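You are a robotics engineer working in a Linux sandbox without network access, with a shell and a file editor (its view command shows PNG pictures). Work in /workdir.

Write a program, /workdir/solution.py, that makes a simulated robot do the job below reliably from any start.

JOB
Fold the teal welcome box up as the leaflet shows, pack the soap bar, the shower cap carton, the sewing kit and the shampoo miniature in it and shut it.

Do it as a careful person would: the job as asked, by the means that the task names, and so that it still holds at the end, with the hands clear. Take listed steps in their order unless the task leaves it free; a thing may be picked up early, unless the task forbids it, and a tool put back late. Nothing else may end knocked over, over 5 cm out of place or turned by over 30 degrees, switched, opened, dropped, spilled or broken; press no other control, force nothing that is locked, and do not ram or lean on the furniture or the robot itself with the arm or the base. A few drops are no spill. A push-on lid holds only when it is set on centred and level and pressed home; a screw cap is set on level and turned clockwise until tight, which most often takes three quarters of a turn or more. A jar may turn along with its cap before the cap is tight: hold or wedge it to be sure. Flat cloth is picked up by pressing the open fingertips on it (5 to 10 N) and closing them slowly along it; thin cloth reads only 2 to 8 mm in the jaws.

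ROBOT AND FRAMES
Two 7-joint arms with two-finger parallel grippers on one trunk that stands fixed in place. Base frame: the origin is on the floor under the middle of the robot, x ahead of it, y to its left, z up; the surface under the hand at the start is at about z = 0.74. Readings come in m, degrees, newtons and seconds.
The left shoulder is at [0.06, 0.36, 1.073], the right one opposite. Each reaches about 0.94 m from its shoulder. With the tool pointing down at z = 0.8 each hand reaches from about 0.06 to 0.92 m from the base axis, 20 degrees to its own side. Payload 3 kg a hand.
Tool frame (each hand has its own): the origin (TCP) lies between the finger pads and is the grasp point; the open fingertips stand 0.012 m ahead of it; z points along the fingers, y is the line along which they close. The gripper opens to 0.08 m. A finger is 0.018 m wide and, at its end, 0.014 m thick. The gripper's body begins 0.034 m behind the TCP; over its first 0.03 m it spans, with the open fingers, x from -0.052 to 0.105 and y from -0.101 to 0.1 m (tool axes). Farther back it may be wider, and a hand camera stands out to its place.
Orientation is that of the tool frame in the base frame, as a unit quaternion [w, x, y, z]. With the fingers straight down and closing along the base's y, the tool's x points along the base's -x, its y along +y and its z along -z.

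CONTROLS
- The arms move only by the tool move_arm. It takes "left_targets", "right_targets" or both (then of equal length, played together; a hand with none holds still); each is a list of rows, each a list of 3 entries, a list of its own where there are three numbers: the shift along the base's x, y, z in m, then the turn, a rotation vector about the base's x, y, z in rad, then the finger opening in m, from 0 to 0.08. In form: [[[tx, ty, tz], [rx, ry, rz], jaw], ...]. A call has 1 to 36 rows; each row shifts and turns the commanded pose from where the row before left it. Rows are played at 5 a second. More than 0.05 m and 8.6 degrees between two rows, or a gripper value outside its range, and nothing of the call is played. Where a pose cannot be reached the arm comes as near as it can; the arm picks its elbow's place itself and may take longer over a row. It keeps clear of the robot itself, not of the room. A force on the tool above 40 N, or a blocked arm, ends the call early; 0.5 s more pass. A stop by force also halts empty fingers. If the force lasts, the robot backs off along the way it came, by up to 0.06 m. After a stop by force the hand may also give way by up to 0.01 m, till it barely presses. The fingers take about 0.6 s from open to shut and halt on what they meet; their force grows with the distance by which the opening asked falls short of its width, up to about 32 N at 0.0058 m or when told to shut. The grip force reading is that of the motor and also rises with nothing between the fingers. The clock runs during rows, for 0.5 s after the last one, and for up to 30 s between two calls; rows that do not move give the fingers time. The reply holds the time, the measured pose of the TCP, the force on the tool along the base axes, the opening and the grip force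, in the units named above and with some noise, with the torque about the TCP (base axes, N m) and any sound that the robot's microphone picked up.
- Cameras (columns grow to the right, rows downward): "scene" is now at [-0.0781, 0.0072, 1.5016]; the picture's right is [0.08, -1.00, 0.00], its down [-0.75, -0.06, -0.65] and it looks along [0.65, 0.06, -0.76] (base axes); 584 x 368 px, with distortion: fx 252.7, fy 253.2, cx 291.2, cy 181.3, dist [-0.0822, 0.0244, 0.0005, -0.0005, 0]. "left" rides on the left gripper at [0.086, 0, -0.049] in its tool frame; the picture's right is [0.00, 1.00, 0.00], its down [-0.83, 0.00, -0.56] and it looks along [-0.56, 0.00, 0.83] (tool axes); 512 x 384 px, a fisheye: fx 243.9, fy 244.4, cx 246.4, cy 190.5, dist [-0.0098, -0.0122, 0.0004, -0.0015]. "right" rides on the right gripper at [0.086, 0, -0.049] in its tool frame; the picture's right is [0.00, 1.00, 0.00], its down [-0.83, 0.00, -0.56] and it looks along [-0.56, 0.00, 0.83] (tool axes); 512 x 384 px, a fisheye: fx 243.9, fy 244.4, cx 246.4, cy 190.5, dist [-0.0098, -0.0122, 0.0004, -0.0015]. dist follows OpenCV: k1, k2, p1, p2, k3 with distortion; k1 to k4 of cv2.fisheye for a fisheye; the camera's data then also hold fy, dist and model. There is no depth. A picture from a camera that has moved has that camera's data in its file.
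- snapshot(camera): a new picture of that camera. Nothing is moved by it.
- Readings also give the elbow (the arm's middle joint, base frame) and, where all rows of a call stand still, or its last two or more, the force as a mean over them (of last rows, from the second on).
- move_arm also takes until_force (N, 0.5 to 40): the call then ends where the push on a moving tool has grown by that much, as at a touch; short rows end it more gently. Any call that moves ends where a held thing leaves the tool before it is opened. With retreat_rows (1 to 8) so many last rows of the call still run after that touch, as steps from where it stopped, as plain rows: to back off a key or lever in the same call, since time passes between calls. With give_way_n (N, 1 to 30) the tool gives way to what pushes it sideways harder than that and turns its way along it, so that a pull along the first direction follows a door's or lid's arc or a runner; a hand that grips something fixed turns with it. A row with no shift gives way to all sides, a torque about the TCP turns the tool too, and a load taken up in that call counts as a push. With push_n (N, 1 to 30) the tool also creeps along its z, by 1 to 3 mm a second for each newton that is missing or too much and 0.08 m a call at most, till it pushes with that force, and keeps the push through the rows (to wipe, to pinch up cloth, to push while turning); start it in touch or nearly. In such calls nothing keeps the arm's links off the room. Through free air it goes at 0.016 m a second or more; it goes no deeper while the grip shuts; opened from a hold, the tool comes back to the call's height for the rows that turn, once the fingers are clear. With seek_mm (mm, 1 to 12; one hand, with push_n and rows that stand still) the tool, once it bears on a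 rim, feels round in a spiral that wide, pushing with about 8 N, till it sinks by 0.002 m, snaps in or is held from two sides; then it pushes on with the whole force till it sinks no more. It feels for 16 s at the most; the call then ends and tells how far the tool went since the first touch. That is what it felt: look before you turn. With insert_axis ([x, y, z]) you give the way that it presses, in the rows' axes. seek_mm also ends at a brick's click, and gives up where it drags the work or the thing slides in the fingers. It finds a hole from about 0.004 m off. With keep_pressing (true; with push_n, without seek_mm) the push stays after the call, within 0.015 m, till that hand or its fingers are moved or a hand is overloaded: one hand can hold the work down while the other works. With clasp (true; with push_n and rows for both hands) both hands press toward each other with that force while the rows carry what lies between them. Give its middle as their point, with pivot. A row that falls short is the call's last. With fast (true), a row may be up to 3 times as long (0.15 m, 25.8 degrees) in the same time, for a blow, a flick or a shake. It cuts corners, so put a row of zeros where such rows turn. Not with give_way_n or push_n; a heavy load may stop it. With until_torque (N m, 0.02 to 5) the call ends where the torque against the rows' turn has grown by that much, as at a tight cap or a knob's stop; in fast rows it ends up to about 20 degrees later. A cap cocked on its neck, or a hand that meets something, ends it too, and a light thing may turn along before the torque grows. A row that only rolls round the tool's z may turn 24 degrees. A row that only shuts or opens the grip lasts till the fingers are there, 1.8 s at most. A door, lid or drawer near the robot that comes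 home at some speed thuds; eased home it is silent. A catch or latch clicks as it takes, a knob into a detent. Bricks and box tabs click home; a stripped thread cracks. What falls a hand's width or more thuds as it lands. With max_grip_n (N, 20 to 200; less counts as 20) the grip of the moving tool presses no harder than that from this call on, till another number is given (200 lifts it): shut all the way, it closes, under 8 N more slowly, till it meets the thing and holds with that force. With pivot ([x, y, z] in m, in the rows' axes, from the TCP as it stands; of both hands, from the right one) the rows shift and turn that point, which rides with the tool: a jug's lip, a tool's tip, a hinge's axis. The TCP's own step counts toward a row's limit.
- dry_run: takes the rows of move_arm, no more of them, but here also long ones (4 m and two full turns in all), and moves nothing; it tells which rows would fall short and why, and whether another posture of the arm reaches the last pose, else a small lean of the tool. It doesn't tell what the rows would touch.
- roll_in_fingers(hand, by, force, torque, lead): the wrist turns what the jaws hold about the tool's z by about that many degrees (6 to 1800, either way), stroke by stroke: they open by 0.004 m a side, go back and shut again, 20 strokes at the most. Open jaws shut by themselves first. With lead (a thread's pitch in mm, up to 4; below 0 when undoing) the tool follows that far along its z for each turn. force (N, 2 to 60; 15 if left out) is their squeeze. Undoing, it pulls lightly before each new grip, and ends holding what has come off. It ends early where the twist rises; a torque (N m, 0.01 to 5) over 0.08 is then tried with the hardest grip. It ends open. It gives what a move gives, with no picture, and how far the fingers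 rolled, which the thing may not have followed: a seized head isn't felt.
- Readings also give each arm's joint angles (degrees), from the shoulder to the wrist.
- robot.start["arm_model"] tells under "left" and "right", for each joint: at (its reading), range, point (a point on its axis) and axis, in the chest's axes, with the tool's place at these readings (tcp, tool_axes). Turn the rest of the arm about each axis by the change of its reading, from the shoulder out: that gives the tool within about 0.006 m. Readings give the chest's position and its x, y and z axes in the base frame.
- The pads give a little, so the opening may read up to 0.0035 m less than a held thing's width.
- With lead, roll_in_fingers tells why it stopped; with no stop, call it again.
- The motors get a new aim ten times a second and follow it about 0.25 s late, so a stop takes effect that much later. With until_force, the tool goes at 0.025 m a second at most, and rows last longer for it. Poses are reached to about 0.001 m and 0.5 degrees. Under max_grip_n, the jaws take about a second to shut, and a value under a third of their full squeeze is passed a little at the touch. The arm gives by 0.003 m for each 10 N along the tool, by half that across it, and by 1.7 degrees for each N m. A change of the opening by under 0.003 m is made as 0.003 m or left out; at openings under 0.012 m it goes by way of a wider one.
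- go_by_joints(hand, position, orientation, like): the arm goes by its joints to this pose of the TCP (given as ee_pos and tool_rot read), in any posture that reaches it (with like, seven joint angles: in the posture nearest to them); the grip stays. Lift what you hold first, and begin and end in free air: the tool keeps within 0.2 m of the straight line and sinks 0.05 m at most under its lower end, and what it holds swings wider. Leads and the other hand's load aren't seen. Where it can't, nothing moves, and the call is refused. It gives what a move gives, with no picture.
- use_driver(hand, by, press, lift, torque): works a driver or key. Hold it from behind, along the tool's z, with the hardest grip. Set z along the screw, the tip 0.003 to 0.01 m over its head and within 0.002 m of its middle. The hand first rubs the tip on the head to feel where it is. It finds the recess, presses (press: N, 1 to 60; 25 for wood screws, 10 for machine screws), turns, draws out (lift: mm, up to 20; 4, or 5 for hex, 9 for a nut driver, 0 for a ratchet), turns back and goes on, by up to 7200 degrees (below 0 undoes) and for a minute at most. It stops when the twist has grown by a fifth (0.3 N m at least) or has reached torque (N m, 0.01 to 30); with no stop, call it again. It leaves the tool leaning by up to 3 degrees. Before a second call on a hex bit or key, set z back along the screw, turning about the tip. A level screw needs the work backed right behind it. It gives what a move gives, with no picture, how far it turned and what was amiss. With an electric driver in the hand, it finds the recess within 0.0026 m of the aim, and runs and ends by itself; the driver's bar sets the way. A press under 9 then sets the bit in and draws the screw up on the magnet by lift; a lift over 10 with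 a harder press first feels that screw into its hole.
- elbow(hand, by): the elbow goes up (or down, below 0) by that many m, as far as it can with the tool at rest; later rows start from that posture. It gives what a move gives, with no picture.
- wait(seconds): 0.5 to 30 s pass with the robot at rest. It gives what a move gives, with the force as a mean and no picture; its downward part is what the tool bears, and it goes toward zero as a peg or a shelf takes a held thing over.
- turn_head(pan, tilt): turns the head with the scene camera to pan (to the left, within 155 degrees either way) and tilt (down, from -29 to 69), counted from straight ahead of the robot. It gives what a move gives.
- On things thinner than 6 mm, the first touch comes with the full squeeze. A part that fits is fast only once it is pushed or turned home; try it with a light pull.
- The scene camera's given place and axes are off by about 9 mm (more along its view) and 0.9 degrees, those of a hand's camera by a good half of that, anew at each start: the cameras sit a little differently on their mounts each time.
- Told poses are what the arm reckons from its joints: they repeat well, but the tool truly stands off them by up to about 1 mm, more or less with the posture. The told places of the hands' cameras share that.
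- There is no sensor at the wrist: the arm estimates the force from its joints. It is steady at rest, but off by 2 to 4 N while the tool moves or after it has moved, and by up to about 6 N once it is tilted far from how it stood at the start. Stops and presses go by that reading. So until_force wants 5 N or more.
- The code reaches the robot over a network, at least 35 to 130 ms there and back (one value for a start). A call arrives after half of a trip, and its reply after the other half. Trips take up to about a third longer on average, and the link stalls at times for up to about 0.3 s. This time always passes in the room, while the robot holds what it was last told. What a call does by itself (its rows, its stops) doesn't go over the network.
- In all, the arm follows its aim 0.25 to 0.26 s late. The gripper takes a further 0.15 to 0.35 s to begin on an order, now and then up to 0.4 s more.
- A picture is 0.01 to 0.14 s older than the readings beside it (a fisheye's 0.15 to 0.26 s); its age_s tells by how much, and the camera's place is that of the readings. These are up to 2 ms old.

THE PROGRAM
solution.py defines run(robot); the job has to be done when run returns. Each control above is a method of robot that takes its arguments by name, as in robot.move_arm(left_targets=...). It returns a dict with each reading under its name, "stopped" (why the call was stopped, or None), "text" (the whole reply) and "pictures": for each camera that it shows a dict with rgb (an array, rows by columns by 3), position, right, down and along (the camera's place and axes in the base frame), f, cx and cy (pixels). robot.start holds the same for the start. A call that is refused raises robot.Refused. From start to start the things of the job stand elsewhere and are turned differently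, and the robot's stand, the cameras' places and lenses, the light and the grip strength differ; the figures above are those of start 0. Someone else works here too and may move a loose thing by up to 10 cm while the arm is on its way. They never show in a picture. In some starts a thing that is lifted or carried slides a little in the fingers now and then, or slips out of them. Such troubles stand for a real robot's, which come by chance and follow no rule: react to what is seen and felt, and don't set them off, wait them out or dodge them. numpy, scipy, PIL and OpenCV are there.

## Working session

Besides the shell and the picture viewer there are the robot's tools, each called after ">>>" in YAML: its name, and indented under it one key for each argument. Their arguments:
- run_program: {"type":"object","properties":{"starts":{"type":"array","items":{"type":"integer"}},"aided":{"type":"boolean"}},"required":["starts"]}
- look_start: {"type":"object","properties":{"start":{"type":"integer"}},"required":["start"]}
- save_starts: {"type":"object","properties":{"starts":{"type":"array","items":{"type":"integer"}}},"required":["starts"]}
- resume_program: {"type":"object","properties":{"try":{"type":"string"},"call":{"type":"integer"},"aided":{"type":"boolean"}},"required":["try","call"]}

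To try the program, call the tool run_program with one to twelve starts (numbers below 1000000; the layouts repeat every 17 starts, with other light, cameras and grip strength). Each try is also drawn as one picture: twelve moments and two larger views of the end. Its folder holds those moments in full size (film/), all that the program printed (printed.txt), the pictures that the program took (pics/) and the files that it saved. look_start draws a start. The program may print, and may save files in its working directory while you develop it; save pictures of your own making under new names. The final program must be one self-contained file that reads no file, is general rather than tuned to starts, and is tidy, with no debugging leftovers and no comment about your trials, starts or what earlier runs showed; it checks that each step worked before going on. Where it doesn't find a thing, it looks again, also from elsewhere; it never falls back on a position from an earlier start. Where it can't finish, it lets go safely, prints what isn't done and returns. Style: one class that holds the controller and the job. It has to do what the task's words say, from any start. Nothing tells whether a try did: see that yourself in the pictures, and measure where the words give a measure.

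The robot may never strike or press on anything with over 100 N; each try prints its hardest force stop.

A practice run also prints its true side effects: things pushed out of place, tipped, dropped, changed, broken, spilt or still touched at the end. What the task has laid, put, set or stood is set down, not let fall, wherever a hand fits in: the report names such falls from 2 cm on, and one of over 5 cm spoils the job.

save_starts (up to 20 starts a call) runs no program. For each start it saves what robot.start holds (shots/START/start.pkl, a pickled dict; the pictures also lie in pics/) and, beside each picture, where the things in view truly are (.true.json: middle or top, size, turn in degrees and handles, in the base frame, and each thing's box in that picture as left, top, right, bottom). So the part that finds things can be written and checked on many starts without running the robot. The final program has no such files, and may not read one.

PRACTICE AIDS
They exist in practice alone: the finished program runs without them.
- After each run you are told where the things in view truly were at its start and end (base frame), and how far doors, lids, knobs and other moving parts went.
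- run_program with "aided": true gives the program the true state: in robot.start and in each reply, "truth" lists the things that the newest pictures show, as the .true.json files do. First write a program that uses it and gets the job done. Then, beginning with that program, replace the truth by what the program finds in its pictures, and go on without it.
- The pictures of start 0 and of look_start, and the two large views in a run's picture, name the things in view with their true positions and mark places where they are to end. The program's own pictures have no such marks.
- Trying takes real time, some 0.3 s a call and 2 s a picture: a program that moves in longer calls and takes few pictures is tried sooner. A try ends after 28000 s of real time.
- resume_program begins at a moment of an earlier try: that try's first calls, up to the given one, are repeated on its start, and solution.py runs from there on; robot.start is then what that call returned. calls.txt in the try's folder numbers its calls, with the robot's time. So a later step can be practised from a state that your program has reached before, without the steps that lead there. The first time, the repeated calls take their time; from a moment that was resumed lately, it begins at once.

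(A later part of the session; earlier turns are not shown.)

```bash
cd /workdir && cat solution.py
```

```text
import numpy as np
from scipy.spatial.transform import Rotation

HANDS = ('left', 'right')
OTHER = {'left': 'right', 'right': 'left'}
TIP = 11.7
FINGER = 14.
SHOULDER = np.array([60., 360])
FLIP = np.diag([1., -1, -1])


def rot(axis, deg):
    return Rotation.from_euler(axis, deg, degrees=True).as_matrix()


def sin(a):
    return np.sin(np.radians(a))


def cos(a):
    return np.cos(np.radians(a))


def unit(v):
    return np.array(v) / np.linalg.norm(v)


def wrap(a):
    return (a + 180) % 360 - 180


class Trouble(Exception):
    pass


class Job:
    """Lengths are in mm, angles in degrees."""

    def __init__(self, robot):
        self.robot = robot
        self.last = robot.start
        self.table = 740.4
        self.p, self.R = {}, {}
        self.jaw = {h: float(np.clip(self.last[h + '_grip_width'] * 1000, 0, 80)) for h in HANDS}
        self.sync()
        self.box = None
        self.angle = {}

    # ---- motion
    def pos(self, h):
        return np.array(self.last[h + '_ee_pos']) * 1000

    def ori(self, h):
        w, x, y, z = self.last[h + '_tool_rot']
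        return Rotation.from_quat([x, y, z, w]).as_matrix()

    def force(self, h):
        return np.array(self.last[h + '_ft_force'])

    def sync(self):
        for h in HANDS:
            self.p[h], self.R[h] = self.pos(h), self.ori(h)

    def play(self, tracks, step=30., turn=8., **options):
        """tracks: {hand: [(position, rotation, jaw), ...]}; None keeps a value."""
        rows = {h: [] for h in tracks}
        now = {h: (self.p[h], self.R[h], self.jaw[h]) for h in tracks}
        for i in range(max(map(len, tracks.values()))):
            legs, n = {}, 1
            for h, track in tracks.items():
                goal = track[min(i, len(track) - 1)]
                goal = tuple(a if a is not None else b for a, b in zip(goal, now[h]))
                d = goal[0] - now[h][0]
                w = Rotation.from_matrix(goal[1] @ now[h][1].T).as_rotvec()
                legs[h], now[h] = (d, w, goal[2]), goal
                n = max(n, int(np.ceil(max(np.linalg.norm(d) / step, np.degrees(np.linalg.norm(w)) / turn) - 1e-6)))
            for h, (d, w, jaw) in legs.items():
                rows[h] += [[(d / n / 1000).tolist(), (w / n).tolist(), float(jaw) / 1000]] * n
        for i in range(0, len(next(iter(rows.values()))), 36):
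            self.last = self.robot.move_arm(**{h + '_targets': r[i:i + 36] for h, r in rows.items()}, **options)
            self.note()
            done = not self.last['stopped'] and 'out of reach' not in self.last['text']
            if not done:
                break
        for h in tracks:
            self.p[h], self.R[h], self.jaw[h] = now[h]
        if not done:
            self.sync()
        return done

    def note(self):
        pass

    def shift(self, h, d, jaw=None, **options):
        return self.play({h: [(self.p[h] + np.array(d, float), None, jaw)]}, **options)

    def wait(self, seconds):
        self.last = self.robot.wait(seconds=seconds)

    def arm(self, h, q):
        """Tool positions, rotations and Jacobians (m, rad) for a stack of postures."""
        model, start = self.robot.start['arm_model'][h], self.robot.start
        R, t = np.tile(np.eye(3), (len(q), 1, 1)), np.tile(start['chest position'], (len(q), 1))
        axes, points = [], []
        for i in range(7):
            axes.append(R @ unit(model['axis'][i]))
            points.append(R @ model['point'][i] + t)
            turn = Rotation.from_rotvec(axes[i] * np.radians(q[:, i:i + 1] - model['at'][i])).as_matrix()
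            R, t = turn @ R, np.einsum('nij,nj->ni', turn, t - points[i]) + points[i]
        p = R @ model['tcp'] + t
        J = np.stack([np.c_[np.cross(a, p - o), 0.3 * a] for a, o in zip(axes, points)], 2)
        return p, R @ np.transpose(model['tool_axes']), J

    def solve(self, h, q, p, R, rounds, free=np.ones(7)):
        for _ in range(rounds):
            at, M, J = self.arm(h, q)
            J = J * free
            miss = np.c_[p / 1000 - at, 0.3 * Rotation.from_matrix(R @ M.transpose(0, 2, 1)).as_rotvec()]
            step = np.einsum('nij,ni->nj', J, np.linalg.solve(J @ J.transpose(0, 2, 1) + 2e-4 * np.eye(6), miss[..., None])[..., 0])
            q = q + np.degrees(step) / np.maximum(1, 3 * np.abs(step).max(1, keepdims=True))
        return q, np.linalg.norm(miss, axis=1) * 1000

    def posture(self, h, poses):
        """The joint angles at the first pose from which the arm follows all poses with the most room, and that room."""
        side = 1 if h == 'left' else -1
        low, high = np.transpose(self.robot.start['arm_model'][h]['range'])
        p, R = poses[0][:2]
        bearing = np.degrees(np.arctan2(p[1] - side * SHOULDER[1], p[0] - SHOULDER[0]))
        out = np.arange(-20., 61, 10)
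        roll = wrap(side * (np.degrees(np.arctan2(R[1, 0], R[0, 0])) - bearing) - 135) - 45
        q = np.array([[-side * bearing - o, 35, o, 120, o, 40, roll] for o in out])
        q, _ = self.solve(h, q, p, R, 14, np.arange(7) > 0)
        q[:, 6] = wrap(q[:, 6] + 45) - 45
        first, room = q, np.full(len(q), 30.)
        for goal, M in (pose[:2] for pose in poses):
            w = Rotation.from_matrix(M @ R.T).as_rotvec()
            n = int(max(np.linalg.norm(goal - p) / 60, np.linalg.norm(w) / 0.3)) + 1
            for k in np.arange(1, n + 1) / n:
                q, miss = self.solve(h, q, p + (goal - p) * k, Rotation.from_rotvec(w * k).as_matrix() @ R, 4)
                room = np.min([room, (q - low).min(1), (high - q).min(1), 20 + 0.4 * q[:, 5], 130 - abs(q[:, 4]), q[:, 3] - 25, 30 - 10 * miss], 0)
            p, R = goal, M
        best = np.argmax(room - 0.1 * abs(out - 10))
        return first[best], room[best]

    def travel(self, h, *poses, height=130):
        """Up, across and down to the first pose, in a posture that suits all of them."""
        p, R, jaw = poses[0]
        above = np.r_[p[:2], max(p[2], self.table + height)]
        joints, room = self.posture(h, [(above, R), *poses])
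        self.shift(h, [0, 0, max(0, self.table + height - self.p[h][2])], max_grip_n=200)
        x, y, z, w = Rotation.from_matrix(R).as_quat()
        try:
            self.last = self.robot.go_by_joints(hand=h, position=(above / 1000).tolist(), orientation=[w, x, y, z], like=joints.tolist())
        except self.robot.Refused as why:
            raise Trouble(why)
        self.note()
        self.p[h], self.R[h] = above, R
        self.posed(h, joints, room)
        if self.last['stopped']:
            self.sync()
            raise Trouble('a hand was stopped on its way')
        if jaw is not None and abs(jaw - self.jaw[h]) > 1:
            self.play({h: [(None, None, jaw)]})
        if not self.play({h: [poses[0]]}, step=20):
            raise Trouble('a hand was stopped on its way down')

    # ---- box frame
    def W(self, x, y, z):
        return np.r_[self.box[:2], self.table] + rot('z', self.box[2]) @ np.array([x, y, z], float)

    def local(self, p):
        return rot('z', self.box[2]).T @ (p - np.r_[self.box[:2], self.table])

    def H(self, az, lean=0., spin=0.):
        """Fingers down, the hand's top leaning toward az; spin 0 puts the camera on that side."""
        return rot('z', self.box[2] + az) @ rot('y', lean) @ rot('z', spin) @ FLIP

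    def spin_near(self, az, toward=180):
        """The spin that closes the jaws along az, with the camera nearest to a base direction."""
        return min((90, -90), key=lambda s: abs(wrap(self.box[2] + az + s - toward)))

    def at(self, xyz, az, lean=0., spin=0., inward=0., jaw=None):
        """Pose that puts the point of the fingertip plane `inward` of the tool's axis at xyz."""
        R = self.H(az, lean, spin)
        return self.W(*xyz) - self.H(az, lean) @ np.array([-inward, 0, TIP]), R, jaw

    def hand_at(self, az):
        return 'left' if sin(self.box[2] + az) > 0 else 'right'

    # ---- primitives
    def hold(self, h, xy, az, lean=10, jaw=50, force=25, z=3):
        """Presses the card on the table with the fingertips' outer edges."""
        self.travel(h, self.at((*xy, z + 9), az, lean, 0, -8.7, jaw))
        self.play({h: [self.at((*xy, z - 4), az, lean, 0, -8.7)]}, step=2)
        for _ in range(6):
            miss = self.force(h) - [0, 0, force]
            if np.linalg.norm(miss) < 4:
                break
            self.shift(h, np.clip(miss * [0.25, 0.25, 0.33], -5, 5), step=2)

    def release(self, h, height=80):
        self.play({h: [(self.pos(h) + [0, 0, 2], None, None)]}, step=6)
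        self.shift(h, [0, 0, height])

    def width(self, h):
        return self.last[h + '_grip_width'] * 1000

    def squeeze(self, h):
        return self.last[h + '_grasp_force']

    def fold_panel(self, h, hinge, az, length, start, angle, heel=64, push=4):
        """One finger pins the card behind the crease while the other's pad takes the panel from start to angle."""
        out = np.array([cos(az), sin(az), 0])
        flat = angle < 50
        start *= not flat
        heel = min(heel, (76 if flat else 89) - length * cos(start))
        overlap = 1.7 if flat else min(length * sin(start) - 2, 11)
        jaw = heel + length - FINGER if flat else 80
        level, bias = 0, np.array([0., 0, -7])
        self.trace = []

        def brush(r, z):
            return self.at(np.r_[hinge, z + FINGER * sin(4)] + out * r, az, 4, spin, -jaw / 2, jaw)

        def pose(lean, width, load=1.):
            p, R, _ = self.at(np.r_[hinge, 3 + level] - out * heel, az, lean, spin, width / 2 + FINGER)
            return p + load * bias, R, jaw

        def edge(a, slack=0.):
            """The lean and the opening that hold the panel at a."""
            r, z = crease + length * cos(a) + 1.5 * sin(a), length * sin(a) - (0 if flat else 1.5 + 1.5 * cos(a))
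            lean = np.degrees(np.arctan2(z, r) - np.arcsin(overlap / np.hypot(r, z)))
            way = max(a, 90 + lean)
            r, z = r - overlap * cos(way), z - overlap * sin(way)
            return -np.degrees(np.arctan2(z, r)), min(np.hypot(r, z) - FINGER + slack, 80)

        def free(a, slack=0., load=1.):
            lean, width = edge(a, slack)
            return pose(lean, width, load)[:2] + (width,)

        def move(track, gain=0.2, aim=21 if flat else 15):
            if not self.play({h: track}, step=2, turn=1.5, max_grip_n=20):
                raise Trouble('the pinning finger was stopped')
            miss = self.force(h) - rot('z', self.box[2]) @ (push * out + [0, 0, aim])
            bias[:] += np.clip(gain * miss * [0.6, 0.6, 1], -3, 3)

        def dwell(lean, width, load=1.):
            return [pose(lean + d, width, load) for d in (0.1, -0.1, 0.1, 0)]

        crease = heel
        spin = self.best_spin(h, lambda spin: [self.at((*hinge, 10), az, lean, spin) for lean in (4, edge(min(angle, 110))[0])])
        if flat:
            self.travel(h, brush(length + 7, 4), pose(*edge(angle)))
            self.play({h: [brush(length + 7, -2.5)]}, step=2)
            level = self.pos(h)[2] - brush(0, 0)[0][2]
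            self.play({h: [brush(length + 7, level + 1), brush(length + 1, level + 0.7), brush(length - 3, level + 0.7)]}, step=2)
            if push < 5:
                self.box[:2] = self.W(*(-3 * out))[:2]
            lean = 1.8
            move([pose(2.5, jaw, 0), pose(lean, jaw)], 0.35)
        else:
            lean = edge(start)[0]
            self.travel(h, pose(lean, jaw, -1), pose(*edge(min(angle, 110))))
            move([pose(lean, jaw)], 0.35)
        least = 5
        if start < 40:
            for _ in range(6):
                move([pose(lean, self.width(h) - 1)], 0.35)
                jaw -= 3.01
                move(dwell(lean, self.width(h) - 1))
                if self.squeeze(h) > (least + 1 if flat else 2):
                    break
            crease += self.width(h) - edge(start)[1] - (0 if flat else 1)
            top = min(angle, 40)
            angles = start + (top - start) * np.linspace(0, 1, round((top - start) / 4.4) + 1) ** 0.8
            for a0, a in zip(angles, angles[1:]):
                track = []
                if self.squeeze(h) - 2.5 * (edge(a0)[1] - edge(a)[1]) < (least if flat else 1):
                    jaw -= 3.01
                    track = dwell(*edge(a0))[:3]
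                move(track + [pose(*edge(a))])
                self.trace.append('%.0f' % self.squeeze(h))
                self.probe(h, a)
                if flat and self.squeeze(h) < 1.5:
                    raise Trouble('the edge slipped off the pad')
            self.log('lifted ' + ' '.join(self.trace), h)
        if flat:
            self.wait(6)
            lean, jaw = edge(angle)[0], self.width(h)
            track = []
            for load in (0.8, 0.5):
                jaw = min(jaw + 3.01, 80)
                track += dwell(lean, jaw, load)
            self.play({h: track + [pose(lean, jaw, -0.5)]}, step=3)
        else:
            for part in np.array_split(np.arange(max(start, 40) + 3, angle + 0.1, 3), 4):
                move([free(a) for a in part], aim=13)
            self.wait(10)
            self.log('over', h)
            rest = 0.55 * angle
            self.play({h: [free(a) for a in np.linspace(angle, rest, 12)[1:]] + [free(rest, 4, 0.9), free(rest, 8, 0.7), free(rest, 8, 0.5), free(rest, 8, 0)]}, step=5)
        self.shift(h, [0, 0, 50])

    def best_spin(self, h, poses):
        return max((90, -90), key=lambda spin: self.posture(h, poses(spin))[1] + 2 * (spin == self.spin_near(0)))

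    def set_panel(self, h, names, goal, *panel, **how):
        """Works a panel until it stands at the goal by itself; a crease keeps about 0.6 of the angle it was held at."""
        for _ in range(7):
            self.locate()
            start = sum(self.angle[n] for n in names)
            if start >= goal - 5:
                return start
            angle = 36 + start / 2 if start < 11 or goal < 30 else min(goal / 0.585, 120 if start < 25 and panel[2] > 40 else 176)
            try:
                self.fold_panel(h, *panel, start, angle, **how)
            except Trouble as trouble:
                print(trouble, self.trace)
                self.shift(h, [0, 0, 60])
        raise Trouble('the %s could not be folded' % names[0])

    def carry(self, h, xy, az, goal):
        """Takes the box by an upright wall at xy and slides it to the goal."""
        start, turn = self.box, wrap(goal[2] - self.box[2])

        def poses(spin):
            track = []
            for t, z in [(0, 0)] + [(t, 3) for t in np.linspace(0, 1, 10)] + [(1, 0)]:
                self.box = np.r_[start[:2] + t * (goal[:2] - start[:2]), start[2] + t * turn]
                track.append(self.at((*xy, 22 + z), az, 0, spin))
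            return track
        track = poses(self.best_spin(h, poses))
        self.travel(h, track[0][:2] + (30,), *track)
        self.play({h: [(None, None, 0)]}, max_grip_n=20)
        self.log('clamped', h)
        self.play({h: track}, step=15, turn=5)
        self.play({h: [(None, None, 30)]})
        self.shift(h, [0, 0, 50])
        self.log('carried', h)

    def log(self, *a):
        pass

    def posed(self, *a):
        pass

    def probe(self, *a):
        pass

    # ---- steps
    def raise_sides(self):
        for name, s in (('right side', 1), ('left side', -1)):
            self.set_panel('right', [name], 91, np.array([s * 96.5, 0]), 90 - 90 * s, 41.2)
        self.carry('right', (-96.5, 0), 180, np.array([540., -190, 200]))

    def fold_ear(self, h, s, t, angle):
        """Sweeps an ear round its crease with the shut fingers; s and t are the signs of its x and y."""
        def pose(a, z):
            face = np.clip(a + 25, -10, 120)
            az = np.degrees(np.arctan2(t * sin(face), s * cos(face)))
            return self.at((s * (97.5 - 40 * sin(a)), t * (56 + 40 * cos(a)), z), az, np.interp(a, [0, 90], [8, 15]), 0, 0, 0)
        sweep = [pose(a, np.interp(a, [-10, 70, angle], [9, 16, 7])) for a in np.linspace(-65, angle, 26)]
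        self.travel(h, *sweep[::5])
        self.play({h: sweep}, step=8)
        self.wait(10)
        self.log('ear', h)
        self.play({h: [pose(a, 7) for a in np.linspace(angle, 50, 6)[1:]] + [pose(50, 70)]}, step=12)

    def roll_front(self, h):
        """Pushes the kinked front up with the back of the shut fingers, then pinches the inner wall down."""
        az = -90
        spin = self.spin_near(az)

        def u(a):
            return np.array([cos(a), sin(a)])

        def face(a, b, s):
            top = min(max(b / 2, b - 14), 90)
            return [0, 1.5] + 41 * u(a) + 6.9 * u(a + top) + s * u(a + b) + 1.5 * u(a + b - 90)

        def pose(q, lean, inward, jaw):
            return self.at((0, -59.2 - q[0], q[1]), az, lean, spin, inward, jaw)

        def back(a, b, lean, jaw, lift, gap=0):
            return pose(face(a, b, 38.9) - 6 * u(max(90, a + b)) + gap * u(a) + [0, lift], lean, jaw / 2 + FINGER, jaw)

        def pad(b, lean, clear, s=20):
            q = face(90, b, s)
            jaw = (1.5 + clear - q[0]) / cos(lean)
            return pose(q, lean, jaw / 2, jaw)
        return back, pad, pose, face

    def fold_ears(self):
        for t, angle, y in ((1, 122, -128), (-1, 124, 140)):
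            h = self.hand_at(90 * t)
            self.locate()
            self.travel(h, self.at((0, 130 * t, 120), 90 * t, 15))
            self.hold(OTHER[h], (0, y), -90 * t, lean=30, jaw=70, force=26)
            self.locate()
            for s in (1, -1):
                self.fold_ear(h, s, t, angle)
            self.log('held', OTHER[h])
            if t > 0:
                self.release(OTHER[h])


def run(robot):
    import sys
    sys.path.insert(0, '/workdir')
    import dev
    dev.main(Job, robot)
```

```bash
cd /workdir && cat dev.py && echo ------- && cat exp.py && echo ------- && cat fake.py && echo ---- && cat lib.py && ls
```

```text
import numpy as np, lib
from lib import logto, rz
np.set_printoptions(precision=1, suppress=True, linewidth=160)
AB={'left side':'LS','right side':'RS','left front ear':'lfe','right front ear':'rfe','left back ear':'lbe','right back ear':'rbe','front wall':'FW','wall top':'WT','inner wall':'IW','back wall':'BW','lid':'LID','left lid wing':'lw','right lid wing':'rw','lid flap':'FLAP'}
PIV={'right side':(96.5,0),'left side':(-96.5,0),'back wall':(0,59.1),'front wall':(0,-59.2),'':(0,0)}
def make(Job):
    class Dev(Job):
        def note(s):
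            r=s.last
            for l in r['text'].split('\n'):
                if l and not l.startswith(('time_s','left_','right_','chest','head','left joints','right joints','stops so')) and 'changed by as much' not in l: print('   !',s.n(),l[:170])
        def posed(s,h,q,room):
            got=np.array(s.last[h+'_joint angles'])
            if room<15 or abs(got-q).max()>6 or s.verbose: print('   posture',h,q.round(),'room %.0f'%room,got.round())
        def n(s): return '#%d'%(s.n0+s.cnt[0])
        def truth(s,cams=('scene',)):
            T={}
            for cam in cams:
                T.update({t['name'].replace('teal welcome box','').strip():t for t in s.robot.snapshot(camera=cam)['truth']})
            s.T=T; return T
        def angles(s,tag='',cams=('scene',)):
            T=s.truth(cams); b=T.get('')
            print(s.n(),tag,'|','%d,%d,%d,%d,%d'%(*np.round(np.array(b['centre'])*1000),b['yaw'],b['tilt']) if b else None,' '.join('%s=%.0f'%(a,T[n]['now']) for n,a in AB.items() if n in T and abs(T[n]['now']-s.seen.get(a,0))>0.9),'?'+','.join(a for n,a in AB.items() if n not in T and a in s.watch))
            s.seen.update({a:T[n]['now'] for n,a in AB.items() if n in T and abs(T[n]['now']-s.seen.get(a,0))>0.9})
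            return T
        def locate(s):
            T=s.angles('locate')
            if '' not in T or any(a in s.watch and n not in T for n,a in AB.items()): T={**T,**s.angles('locate',('left','right'))}
            A=[];P=[]; s.angle.update({n:T[n]['now'] for n in AB if n in T})
            for n,q in PIV.items():
                if n in T: A.append(q); P.append(np.array(T[n].get('pivot',T[n]['centre'])[:2])*1000)
            A=np.array(A);P=np.array(P); yaw=T['']['yaw']
            if len(A)>2:
                a=A-A.mean(0); p=P-P.mean(0); yaw=np.degrees(np.arctan2((a[:,0]*p[:,1]-a[:,1]*p[:,0]).sum(),(a*p).sum()))
            s.box=np.r_[(P-A@rz(yaw)[:2,:2].T).mean(0),yaw]
        def log(s,tag,h=None,*a):
            B=rz(s.box[2]); out=''
            for k in ([h] if h else ('left','right')):
                out+=' %s %s F%s w%.1f g%.0f'%(k[0].upper(),s.local(s.pos(k)+s.ori(k)@[0,0,11.7]),B.T@s.force(k),s.last[k+'_grip_width']*1000,s.last[k+'_grasp_force'])
            if s.verbose: out+=' q'+str(np.int32(s.last[k+'_joint angles']))
            s.angles(tag+out,s.cams)
    return Dev
class Count:
    def __init__(s,r,c): s._r=r; s._c=c; s.start=r.start; s.Refused=r.Refused
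    def __getattr__(s,k):
        f=getattr(s._r,k)
        def g(**kw): s._c[0]+=1; return f(**kw)
        return g
def main(Job,robot):
    logto(); c=[0]; j=make(Job)(Count(robot,c)); j.cnt=c; j.seen={}; j.watch=(); j.cams=('scene',); j.n0=0; j.angle={n:0 for n in AB}; j.verbose=False
    import traceback
    try: exec(open('/workdir/exp.py').read(),dict(j=j,np=np,**{k:v for k,v in Job.__init__.__globals__.items() if k not in('np',)}))
    except Exception as e: print(repr(e),[(f.name,f.lineno) for f in traceback.extract_tb(e.__traceback__)[1:]],getattr(j,'trace',''))
    print('end',j.n(),j.last['time_s'])
-------
j.n0=594; j.locate()
j.watch=('BW','LID'); j.verbose=False
u=lambda a:np.array([cos(a),sin(a)])
def lid(b,l,r,d): return [59.1,1.5]+40.9*u(b)+r*u(b+l)+d*u(b+l+90)
h='right'
def clamp(t,s,jaw=None):
    l=min(t/2,8); R=rot('z',j.box[2])@rot('x',t)@rot('y',-15*s)@rot('x',-20)@rot('z',90)@FLIP
    return j.W(s*(92.5-19*sin(15)),*lid(t-l,l,65,19*cos(15)))-R@[0,0,TIP],R,jaw
def push(b,l,lean,r=96,d=-1.5,low=0):
    y,z=lid(b,l,r,d); return j.at((0,y,max(z,low)),90,lean,0,8.7,70)
rooms={s:j.posture(h,[clamp(0,s),clamp(42,s)])[1] for s in (1,-1)}; print(rooms); s=max(rooms,key=rooms.get)
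j.travel(h,j.at((0,200,120),90,0,0,0,25))
j.hold('left',(0,-56),-90,lean=36,jaw=70,force=20,z=45); j.log('hold','left')
j.locate()
j.travel(h,clamp(0,s,25),clamp(42,s))
j.play({h:[(None,None,0)]},max_grip_n=20); j.log('clamp',h)
j.play({h:[clamp(b,s) for b in range(3,43,3)]}); j.log('up',h); j.wait(8)
j.play({h:[clamp(b,s) for b in range(39,13,-3)]})
j.play({h:[(None,None,25)]}); j.log('open',h)
j.shift(h,j.ori(h)@[0,0,-40]); j.locate()
j.travel(h,push(0,0,24,r=125,low=10),push(90,0,45),push(90,90,5))
j.play({h:[push(0,0,24,r=110,low=10),push(8,0,24,r=103,low=10)]},step=3); j.log('under',h)
for bs in ((12,16,20,24,28),range(32,62,4),range(64,91,3)):
    j.play({h:[push(b,0,np.interp(b,[12,40],[24,45]),np.interp(b,[8,50],[103,92])) for b in bs]}); j.log('B',h)
for ls in (range(4,37,4),(40,44),(48,52)):
    j.play({h:[push(90,l,min(45,87-l),92) for l in ls]}); j.log('L %d'%ls[-1],h)
j.release('left',3); j.shift('left',j.H(-90,70)@[0,0,-150]); j.log('free',h)
for ls in ((56,60,64,68),(72,76,80),(84,88,90),(92,93),(95,)):
    j.play({h:[push(90,l,max(87-l,0),92) for l in ls]},step=4); j.log('L %d'%ls[-1],h)
j.wait(5)
j.shift(h,[0,0,12],step=3); j.log('off',h)
j.shift(h,[0,0,60],step=5); j.log('off',h); j.wait(5); j.log('off',h)
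-------
"""Dry check of exp.py against a robot that only follows its rows."""
import pickle,numpy as np,sys,lib,dev,solution
from scipy.spatial.transform import Rotation as Rot
class F:
    Refused=RuntimeError
    def __init__(s):
        s.start=pickle.load(open('shots/9/start.pkl','rb')); s.d=dict(s.start); s.d['text']='';s.d['stopped']=None
        s.d['truth']=[dict(name='teal welcome box',centre=[.51,-.19,.741],yaw=170,tilt=0)]+[dict(name='teal welcome box '+n,now=30,centre=[0,0,0]) for n in dev.AB if n not in dev.PIV]+[dict(name='teal welcome box '+n,now=30,centre=[0,0,0],pivot=list(lib.rz(170)@[q[0]/1e3,q[1]/1e3,0]+[.51,-.19,.741])) for n,q in dev.PIV.items() if n]
    def move_arm(s,**k):
        s.d=dict(s.d)
        for h in('left','right'):
            for t,w,j in k.get(h+'_targets',[]):
                assert np.linalg.norm(t)<=.05 and np.degrees(np.linalg.norm(w))<=8.6 and 0<=j<=.08,(t,w,j)
                s.d[h+'_ee_pos']=list(np.add(s.d[h+'_ee_pos'],t)); s.d[h+'_tool_rot']=lib.R2q(Rot.from_rotvec(w).as_matrix()@lib.q2R(s.d[h+'_tool_rot'])); s.d[h+'_grip_width']=j; s.d[h+'_grasp_force']=10; s.d[h+'_ft_force']=[0,0,25]
        return s.d
    def go_by_joints(s,hand,position,orientation,like):
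        s.d=dict(s.d); s.d[hand+'_ee_pos']=position; s.d[hand+'_tool_rot']=orientation; s.d[hand+'_joint angles']=like; return s.d
    def __getattr__(s,k): return lambda **kw: s.d
dev.main(solution.Job,F())
L=open('log.txt').read().split('\n'); sys.stdout.write('\n'.join(L[-3:]))
----
import numpy as np, cv2, os, pickle
from scipy.spatial.transform import Rotation as Rot
np.set_printoptions(precision=4, suppress=True, linewidth=160)
def q2R(q): return Rot.from_quat([q[1],q[2],q[3],q[0]]).as_matrix()
def R2q(R):
    q=Rot.from_matrix(R).as_quat(); return [q[3],q[0],q[1],q[2]]
def rx(a): return Rot.from_euler('x',a,degrees=True).as_matrix()
def ry(a): return Rot.from_euler('y',a,degrees=True).as_matrix()
def rz(a): return Rot.from_euler('z',a,degrees=True).as_matrix()
DOWN=np.diag([-1.,1,-1])
class C:
    def __init__(s,robot):
        s.r=robot; s.last=robot.start; s.sync()
        s.jaw={h:min(0.08,max(0,s.last[h+'_grip_width'])) for h in('left','right')}
    def sync(s):
        s.p={h:np.array(s.last[h+'_ee_pos']) for h in('left','right')}
        s.R={h:q2R(s.last[h+'_tool_rot']) for h in('left','right')}
    def go(s,h,p=None,R=None,jaw=None,step=0.03,ang=7,**kw):
        p=s.p[h] if p is None else np.array(p,float); R=s.R[h] if R is None else R
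        jaw=s.jaw[h] if jaw is None else jaw
        d=p-s.p[h]; w=Rot.from_matrix(R@s.R[h].T).as_rotvec()
        n=int(max(1,np.ceil(np.linalg.norm(d)/step),np.ceil(np.degrees(np.linalg.norm(w))/ang)))
        rows=[[list(d/n),list(w/n),jaw]]*n
        for i in range(0,n,36):
            s.last=s.r.move_arm(**{h+'_targets':rows[i:i+36]},**kw)
            if s.last['stopped']: break
        s.jaw[h]=jaw; s.p[h]=p; s.R[h]=R
        if s.last['stopped']: s.sync()
        return s.last
def project(pic,P):
    P=np.asarray(P,float)-np.asarray(pic['position'])
    x=P@np.asarray(pic['right']); y=P@np.asarray(pic['down']); z=P@np.asarray(pic['along'])
    k=pic['dist']
    if pic['model']=='fisheye':
        r=np.hypot(x,y)+1e-12; t=np.arctan2(r,z); t2=t*t
        td=t*(1+t2*(k[0]+t2*(k[1]+t2*(k[2]+t2*k[3])))); u=x/r*td; v=y/r*td
    else:
        a=x/z; b=y/z; r2=a*a+b*b; g=1+r2*(k[0]+r2*(k[1]+r2*k[4]))
        u=a*g+2*k[2]*a*b+k[3]*(r2+2*a*a); v=b*g+k[2]*(r2+2*b*b)+2*k[3]*a*b
    return np.stack([pic['f']*u+pic['cx'],pic['fy']*v+pic['cy']],-1)
def loadpic(path):
    import json
    d=json.load(open(path.replace('.png','.json'))); d['rgb']=cv2.imread(path)[:,:,::-1].copy(); return d
def ortho(pic,c,yaw,xr,yr,res=0.0005,z=0.743):
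    X,Y=np.meshgrid(np.arange(xr[0],xr[1],res),np.arange(yr[1],yr[0],-res))
    P=np.stack([X,Y,0*X],-1)@rz(yaw).T+np.array([c[0],c[1],z])
    uv=project(pic,P).astype(np.float32)
    return cv2.remap(pic['rgb'],uv[...,0],uv[...,1],cv2.INTER_CUBIC)
def show(r,h,tag=''):
    print(tag,f"t={r['time_s']:.1f}",h[0],'p',np.array(r[h+'_ee_pos']),'F',r[h+'_ft_force'],'w',r[h+'_grip_width'],r[h+'_grasp_force'],(r['stopped'] or '')[:75], [l for l in r['text'].split('\n') if 'sound' in l or 'hear' in l] or '')
def truth(robot,cam='scene',tag=''):
    r=robot.snapshot(camera=cam); T={t['name'].replace('teal welcome box','').strip():t for t in r['truth']}
    b=T.get('')
    print(tag,'TRUTH',(b['centre'],b['yaw'],b['tilt']) if b else None,{''.join(w[0] for w in n.split())+('' if n not in('lid',) else 'id'):t['now'] for n,t in T.items() if 'now' in t and abs(t['now'])>0.25})
    return T
FL=np.diag([1.,-1,-1])
def path(c,tr,step=0.03,ang=7,**kw):
    """tr: {hand:[(p,R,jaw),...]} equal lengths, absolute poses"""
    hs=list(tr); n=len(tr[hs[0]]); rows={h:[] for h in hs}
    cur={h:(c.p[h].copy(),c.R[h],c.jaw[h]) for h in hs}
    for i in range(n):
        seg={}; m=1
        for h in hs:
            p,R,j=(list(tr[h][i])+[None,None])[:3]; p0,R0,j0=cur[h]
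            p=p0 if p is None else np.array(p,float); R=R0 if R is None else R; j=j0 if j is None else j
            d=p-p0; w=Rot.from_matrix(R@R0.T).as_rotvec(); seg[h]=(d,w,j); cur[h]=(p,R,j)
            m=int(max(m,np.ceil(np.linalg.norm(d)/step-1e-6),np.ceil(np.degrees(np.linalg.norm(w))/ang-1e-6)))
        for h in hs: d,w,j=seg[h]; rows[h]+=[[list(d/m),list(w/m),j]]*m
    for i in range(0,len(rows[hs[0]]),36):
        c.last=c.r.move_arm(**{h+'_targets':rows[h][i:i+36] for h in hs},**kw)
        for l in c.last['text'].split('\n'):
            if 'reach' in l or 'short' in l or 'sound' in l or 'clear' in l: print('   !',l[:200])
        if c.last['stopped']: break
    for h in hs:
        c.p[h],c.R[h],c.jaw[h]=cur[h]
        if c.last['stopped']: c.p[h]=np.array(c.last[h+'_ee_pos']); c.R[h]=q2R(c.last[h+'_tool_rot']); print('   STOP',c.last['stopped'][:80])
    return c.last
class Box:
    def __init__(s,x,y,yaw): s.o=np.array([x,y,0.74]); s.B=rz(yaw)
    def W(s,x,y,z): return s.o+s.B@np.array([x,y,z])/1000
    def H(s,az,lean=0,roll=0): return s.B@rz(az)@ry(lean)@rx(roll)@FL
    def at(s,xyz,R,pt=(0,0,11.7),jaw=None): return (s.W(*xyz)-R@np.array(pt)/1000,R,jaw)
import builtins
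def logto(name='/workdir/log.txt'):
    f=open(name,'w'); p=builtins.print
    def pr(*a,**k): p(*a,**k,file=f); f.flush()
    builtins.print=pr
def boxof(T):
    t=T['']; return Box(t['centre'][0],t['centre'][1],t['yaw'])
__pycache__
cal0.py
dev.py
exp.py
fake.py
geo.py
lay.py
lib.py
log.txt
mk.py
pics
place.py
runs
shots
solution.py
start0
tile.py
```

```bash
cd /workdir && cat /tmp/ik.py && ls runs/071_start9 && cat log.txt | tail -40
```

```text
import sys; sys.path.insert(0,'/workdir')
import pickle,numpy as np
from solution import *
np.set_printoptions(precision=0,suppress=True,linewidth=160)
class R: start=pickle.load(open('shots/9/start.pkl','rb'))
j=Job(R)
print(R.start['arm_model']['left']['range'],R.start['arm_model']['right']['range'])
for box in ((540,-190,200),(510,-170,200),(555,-230,200),(540,-190,180),(540,-190,220)):
    j.box=np.array(box,float); print(box)
    for lean,spin in ((36,0),(60,180),(68,180),(75,180),(85,180)):
        q,room=j.posture('left',[j.at((0,-54,130),-90,lean,spin),j.at((0,-54,45),-90,lean,spin)]); print('  L',lean,spin,q,'%.0f'%room)
    for spin in (90,-90):
        q,room=j.posture('right',[j.at((0,225,130),90,6,spin,54),j.at((0,225,14),90,6,spin,54),j.at((0,150,85),90,40,spin,54),j.at((0,60,127),90,45,spin,54),j.at((0,-8,96),90,45,spin,54),j.at((0,-26,44),90,5,spin,54)]); print('  R',spin,q,'%.0f'%room)
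calls.txt
film
film.png
pics
printed.txt
solution.py
#595 locate | 544,-185,742,-162,0 LS=91 lfe=90 lbe=83 rbe=83 WT=80 lw=103 rw=103 FLAP=103 ?
{1: np.float64(29.953139257186088), -1: np.float64(29.97412188764034)}
#607 hold L [ -0.7 -48.5  49.5] F[-0.1  0.1 17.8] w69.8 g0 | 544,-185,741,-162,0 RS=91 FW=90 IW=99 ?BW
#608 locate | 544,-185,741,-162,0  ?BW
#610 locate | 544,-185,741,-162,0  ?
#615 clamp R [-87.7 164.7  20.1] F[-1.4 -2.1 -0.5] w2.5 g31 | 544,-185,742,-162,0 lw=105 ?
#617 up R [-87.7 132.   82.3] F[-1.3  4.7 -0.5] w2.5 g19 | 545,-185,744,-162,2 LS=90 RS=90 lbe=84 rbe=84 WT=83 IW=96 BW=26 LID=12 ?
#621 open R [-87.5 157.7  41.3] F[ 1.1  0.9 -2. ] w24.5 g0 | 545,-185,741,-162,0 BW=9 LID=-0 lw=103 ?
#623 locate | 545,-185,741,-162,0  ?
#629 under R [ -0.  210.7  16.6] F[ 0.1  3.1 -1.7] w69.8 g0 | 545,-185,741,-162,0 BW=11 ?
#631 B R [ -0.3 189.7  60.8] F[ 0.3  0.7 -1.7] w69.8 g0 | 545,-185,742,-162,1 BW=24 LID=7 ?
#633 B R [ -0.3 133.6 109.4] F[ 0.7 -0.7 -2.3] w69.8 g0 | 545,-185,743,-162,2 lbe=86 rbe=86 BW=49 LID=11 ?
#635 B R [ -0.3  72.  127.9] F[ 0.5  0.3 -2.2] w69.8 g0 | 545,-185,742,-162,1 lbe=89 rbe=89 BW=80 ?
#637 L 36 R [  0.   13.3 111.6] F[-1.6  0.6 -1.5] w69.8 g0 | 545,-185,743,-162,1 lbe=90 rbe=90 BW=91 LID=34 ?
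#639 L 44 R [ -0.2   3.6 104.4] F[-1.2  2.1  0.5] w69.8 g0 | 545,-185,742,-162,1 LID=42 ?
#641 L 52 R [-0.5 -4.  95.4] F[ 2.4  2.8 -0.3] w69.8 g0 | 545,-185,742,-162,0 LID=51 ?
#645 free R [-1.  -4.3 95.4] F[ 1.3  1.3 -0.6] w69.8 g0 | 544,-182,741,-162,0  ?
#647 L 68 R [ -1.2 -16.6  76.2] F[0.6 1.6 1.4] w69.8 g0 | 543,-178,741,-161,0 LID=65 ?
#649 L 80 R [ -0.8 -21.7  58.8] F[-1.5  0.8 -0.9] w69.8 g0 | 543,-178,741,-161,0 LID=79 ?
#651 L 90 R [ -0.8 -23.1  43.6] F[-1.7 -0.2  0.6] w69.8 g0 | 543,-178,741,-161,0 LID=90 ?
#653 L 93 R [ -0.8 -23.1  39.7] F[-1.1 -0.2  2.4] w69.8 g0 | 543,-178,741,-161,0 LID=94 ?
#655 L 95 R [ -0.8 -23.1  39.5] F[ 1.5 -0.1  9.4] w69.8 g0 | 543,-178,741,-161,0  ?
#658 off R [ -0.9 -23.   47.7] F[-1.3  0.1 -0.3] w69.8 g0 | 543,-178,741,-161,0 LID=88 ?
#660 off R [ -0.4 -22.8 107.8] F[ 0.3 -1.1 -2.6] w69.8 g0 | 526,-128,741,-162,0 lbe=88 rbe=88 BW=65 LID=62 ?
#662 off R [ -0.3 -22.9 107.5] F[ 0.3 -1.  -2.5] w69.8 g0 | 526,-128,741,-162,0  ?
end #662 1048.0
```

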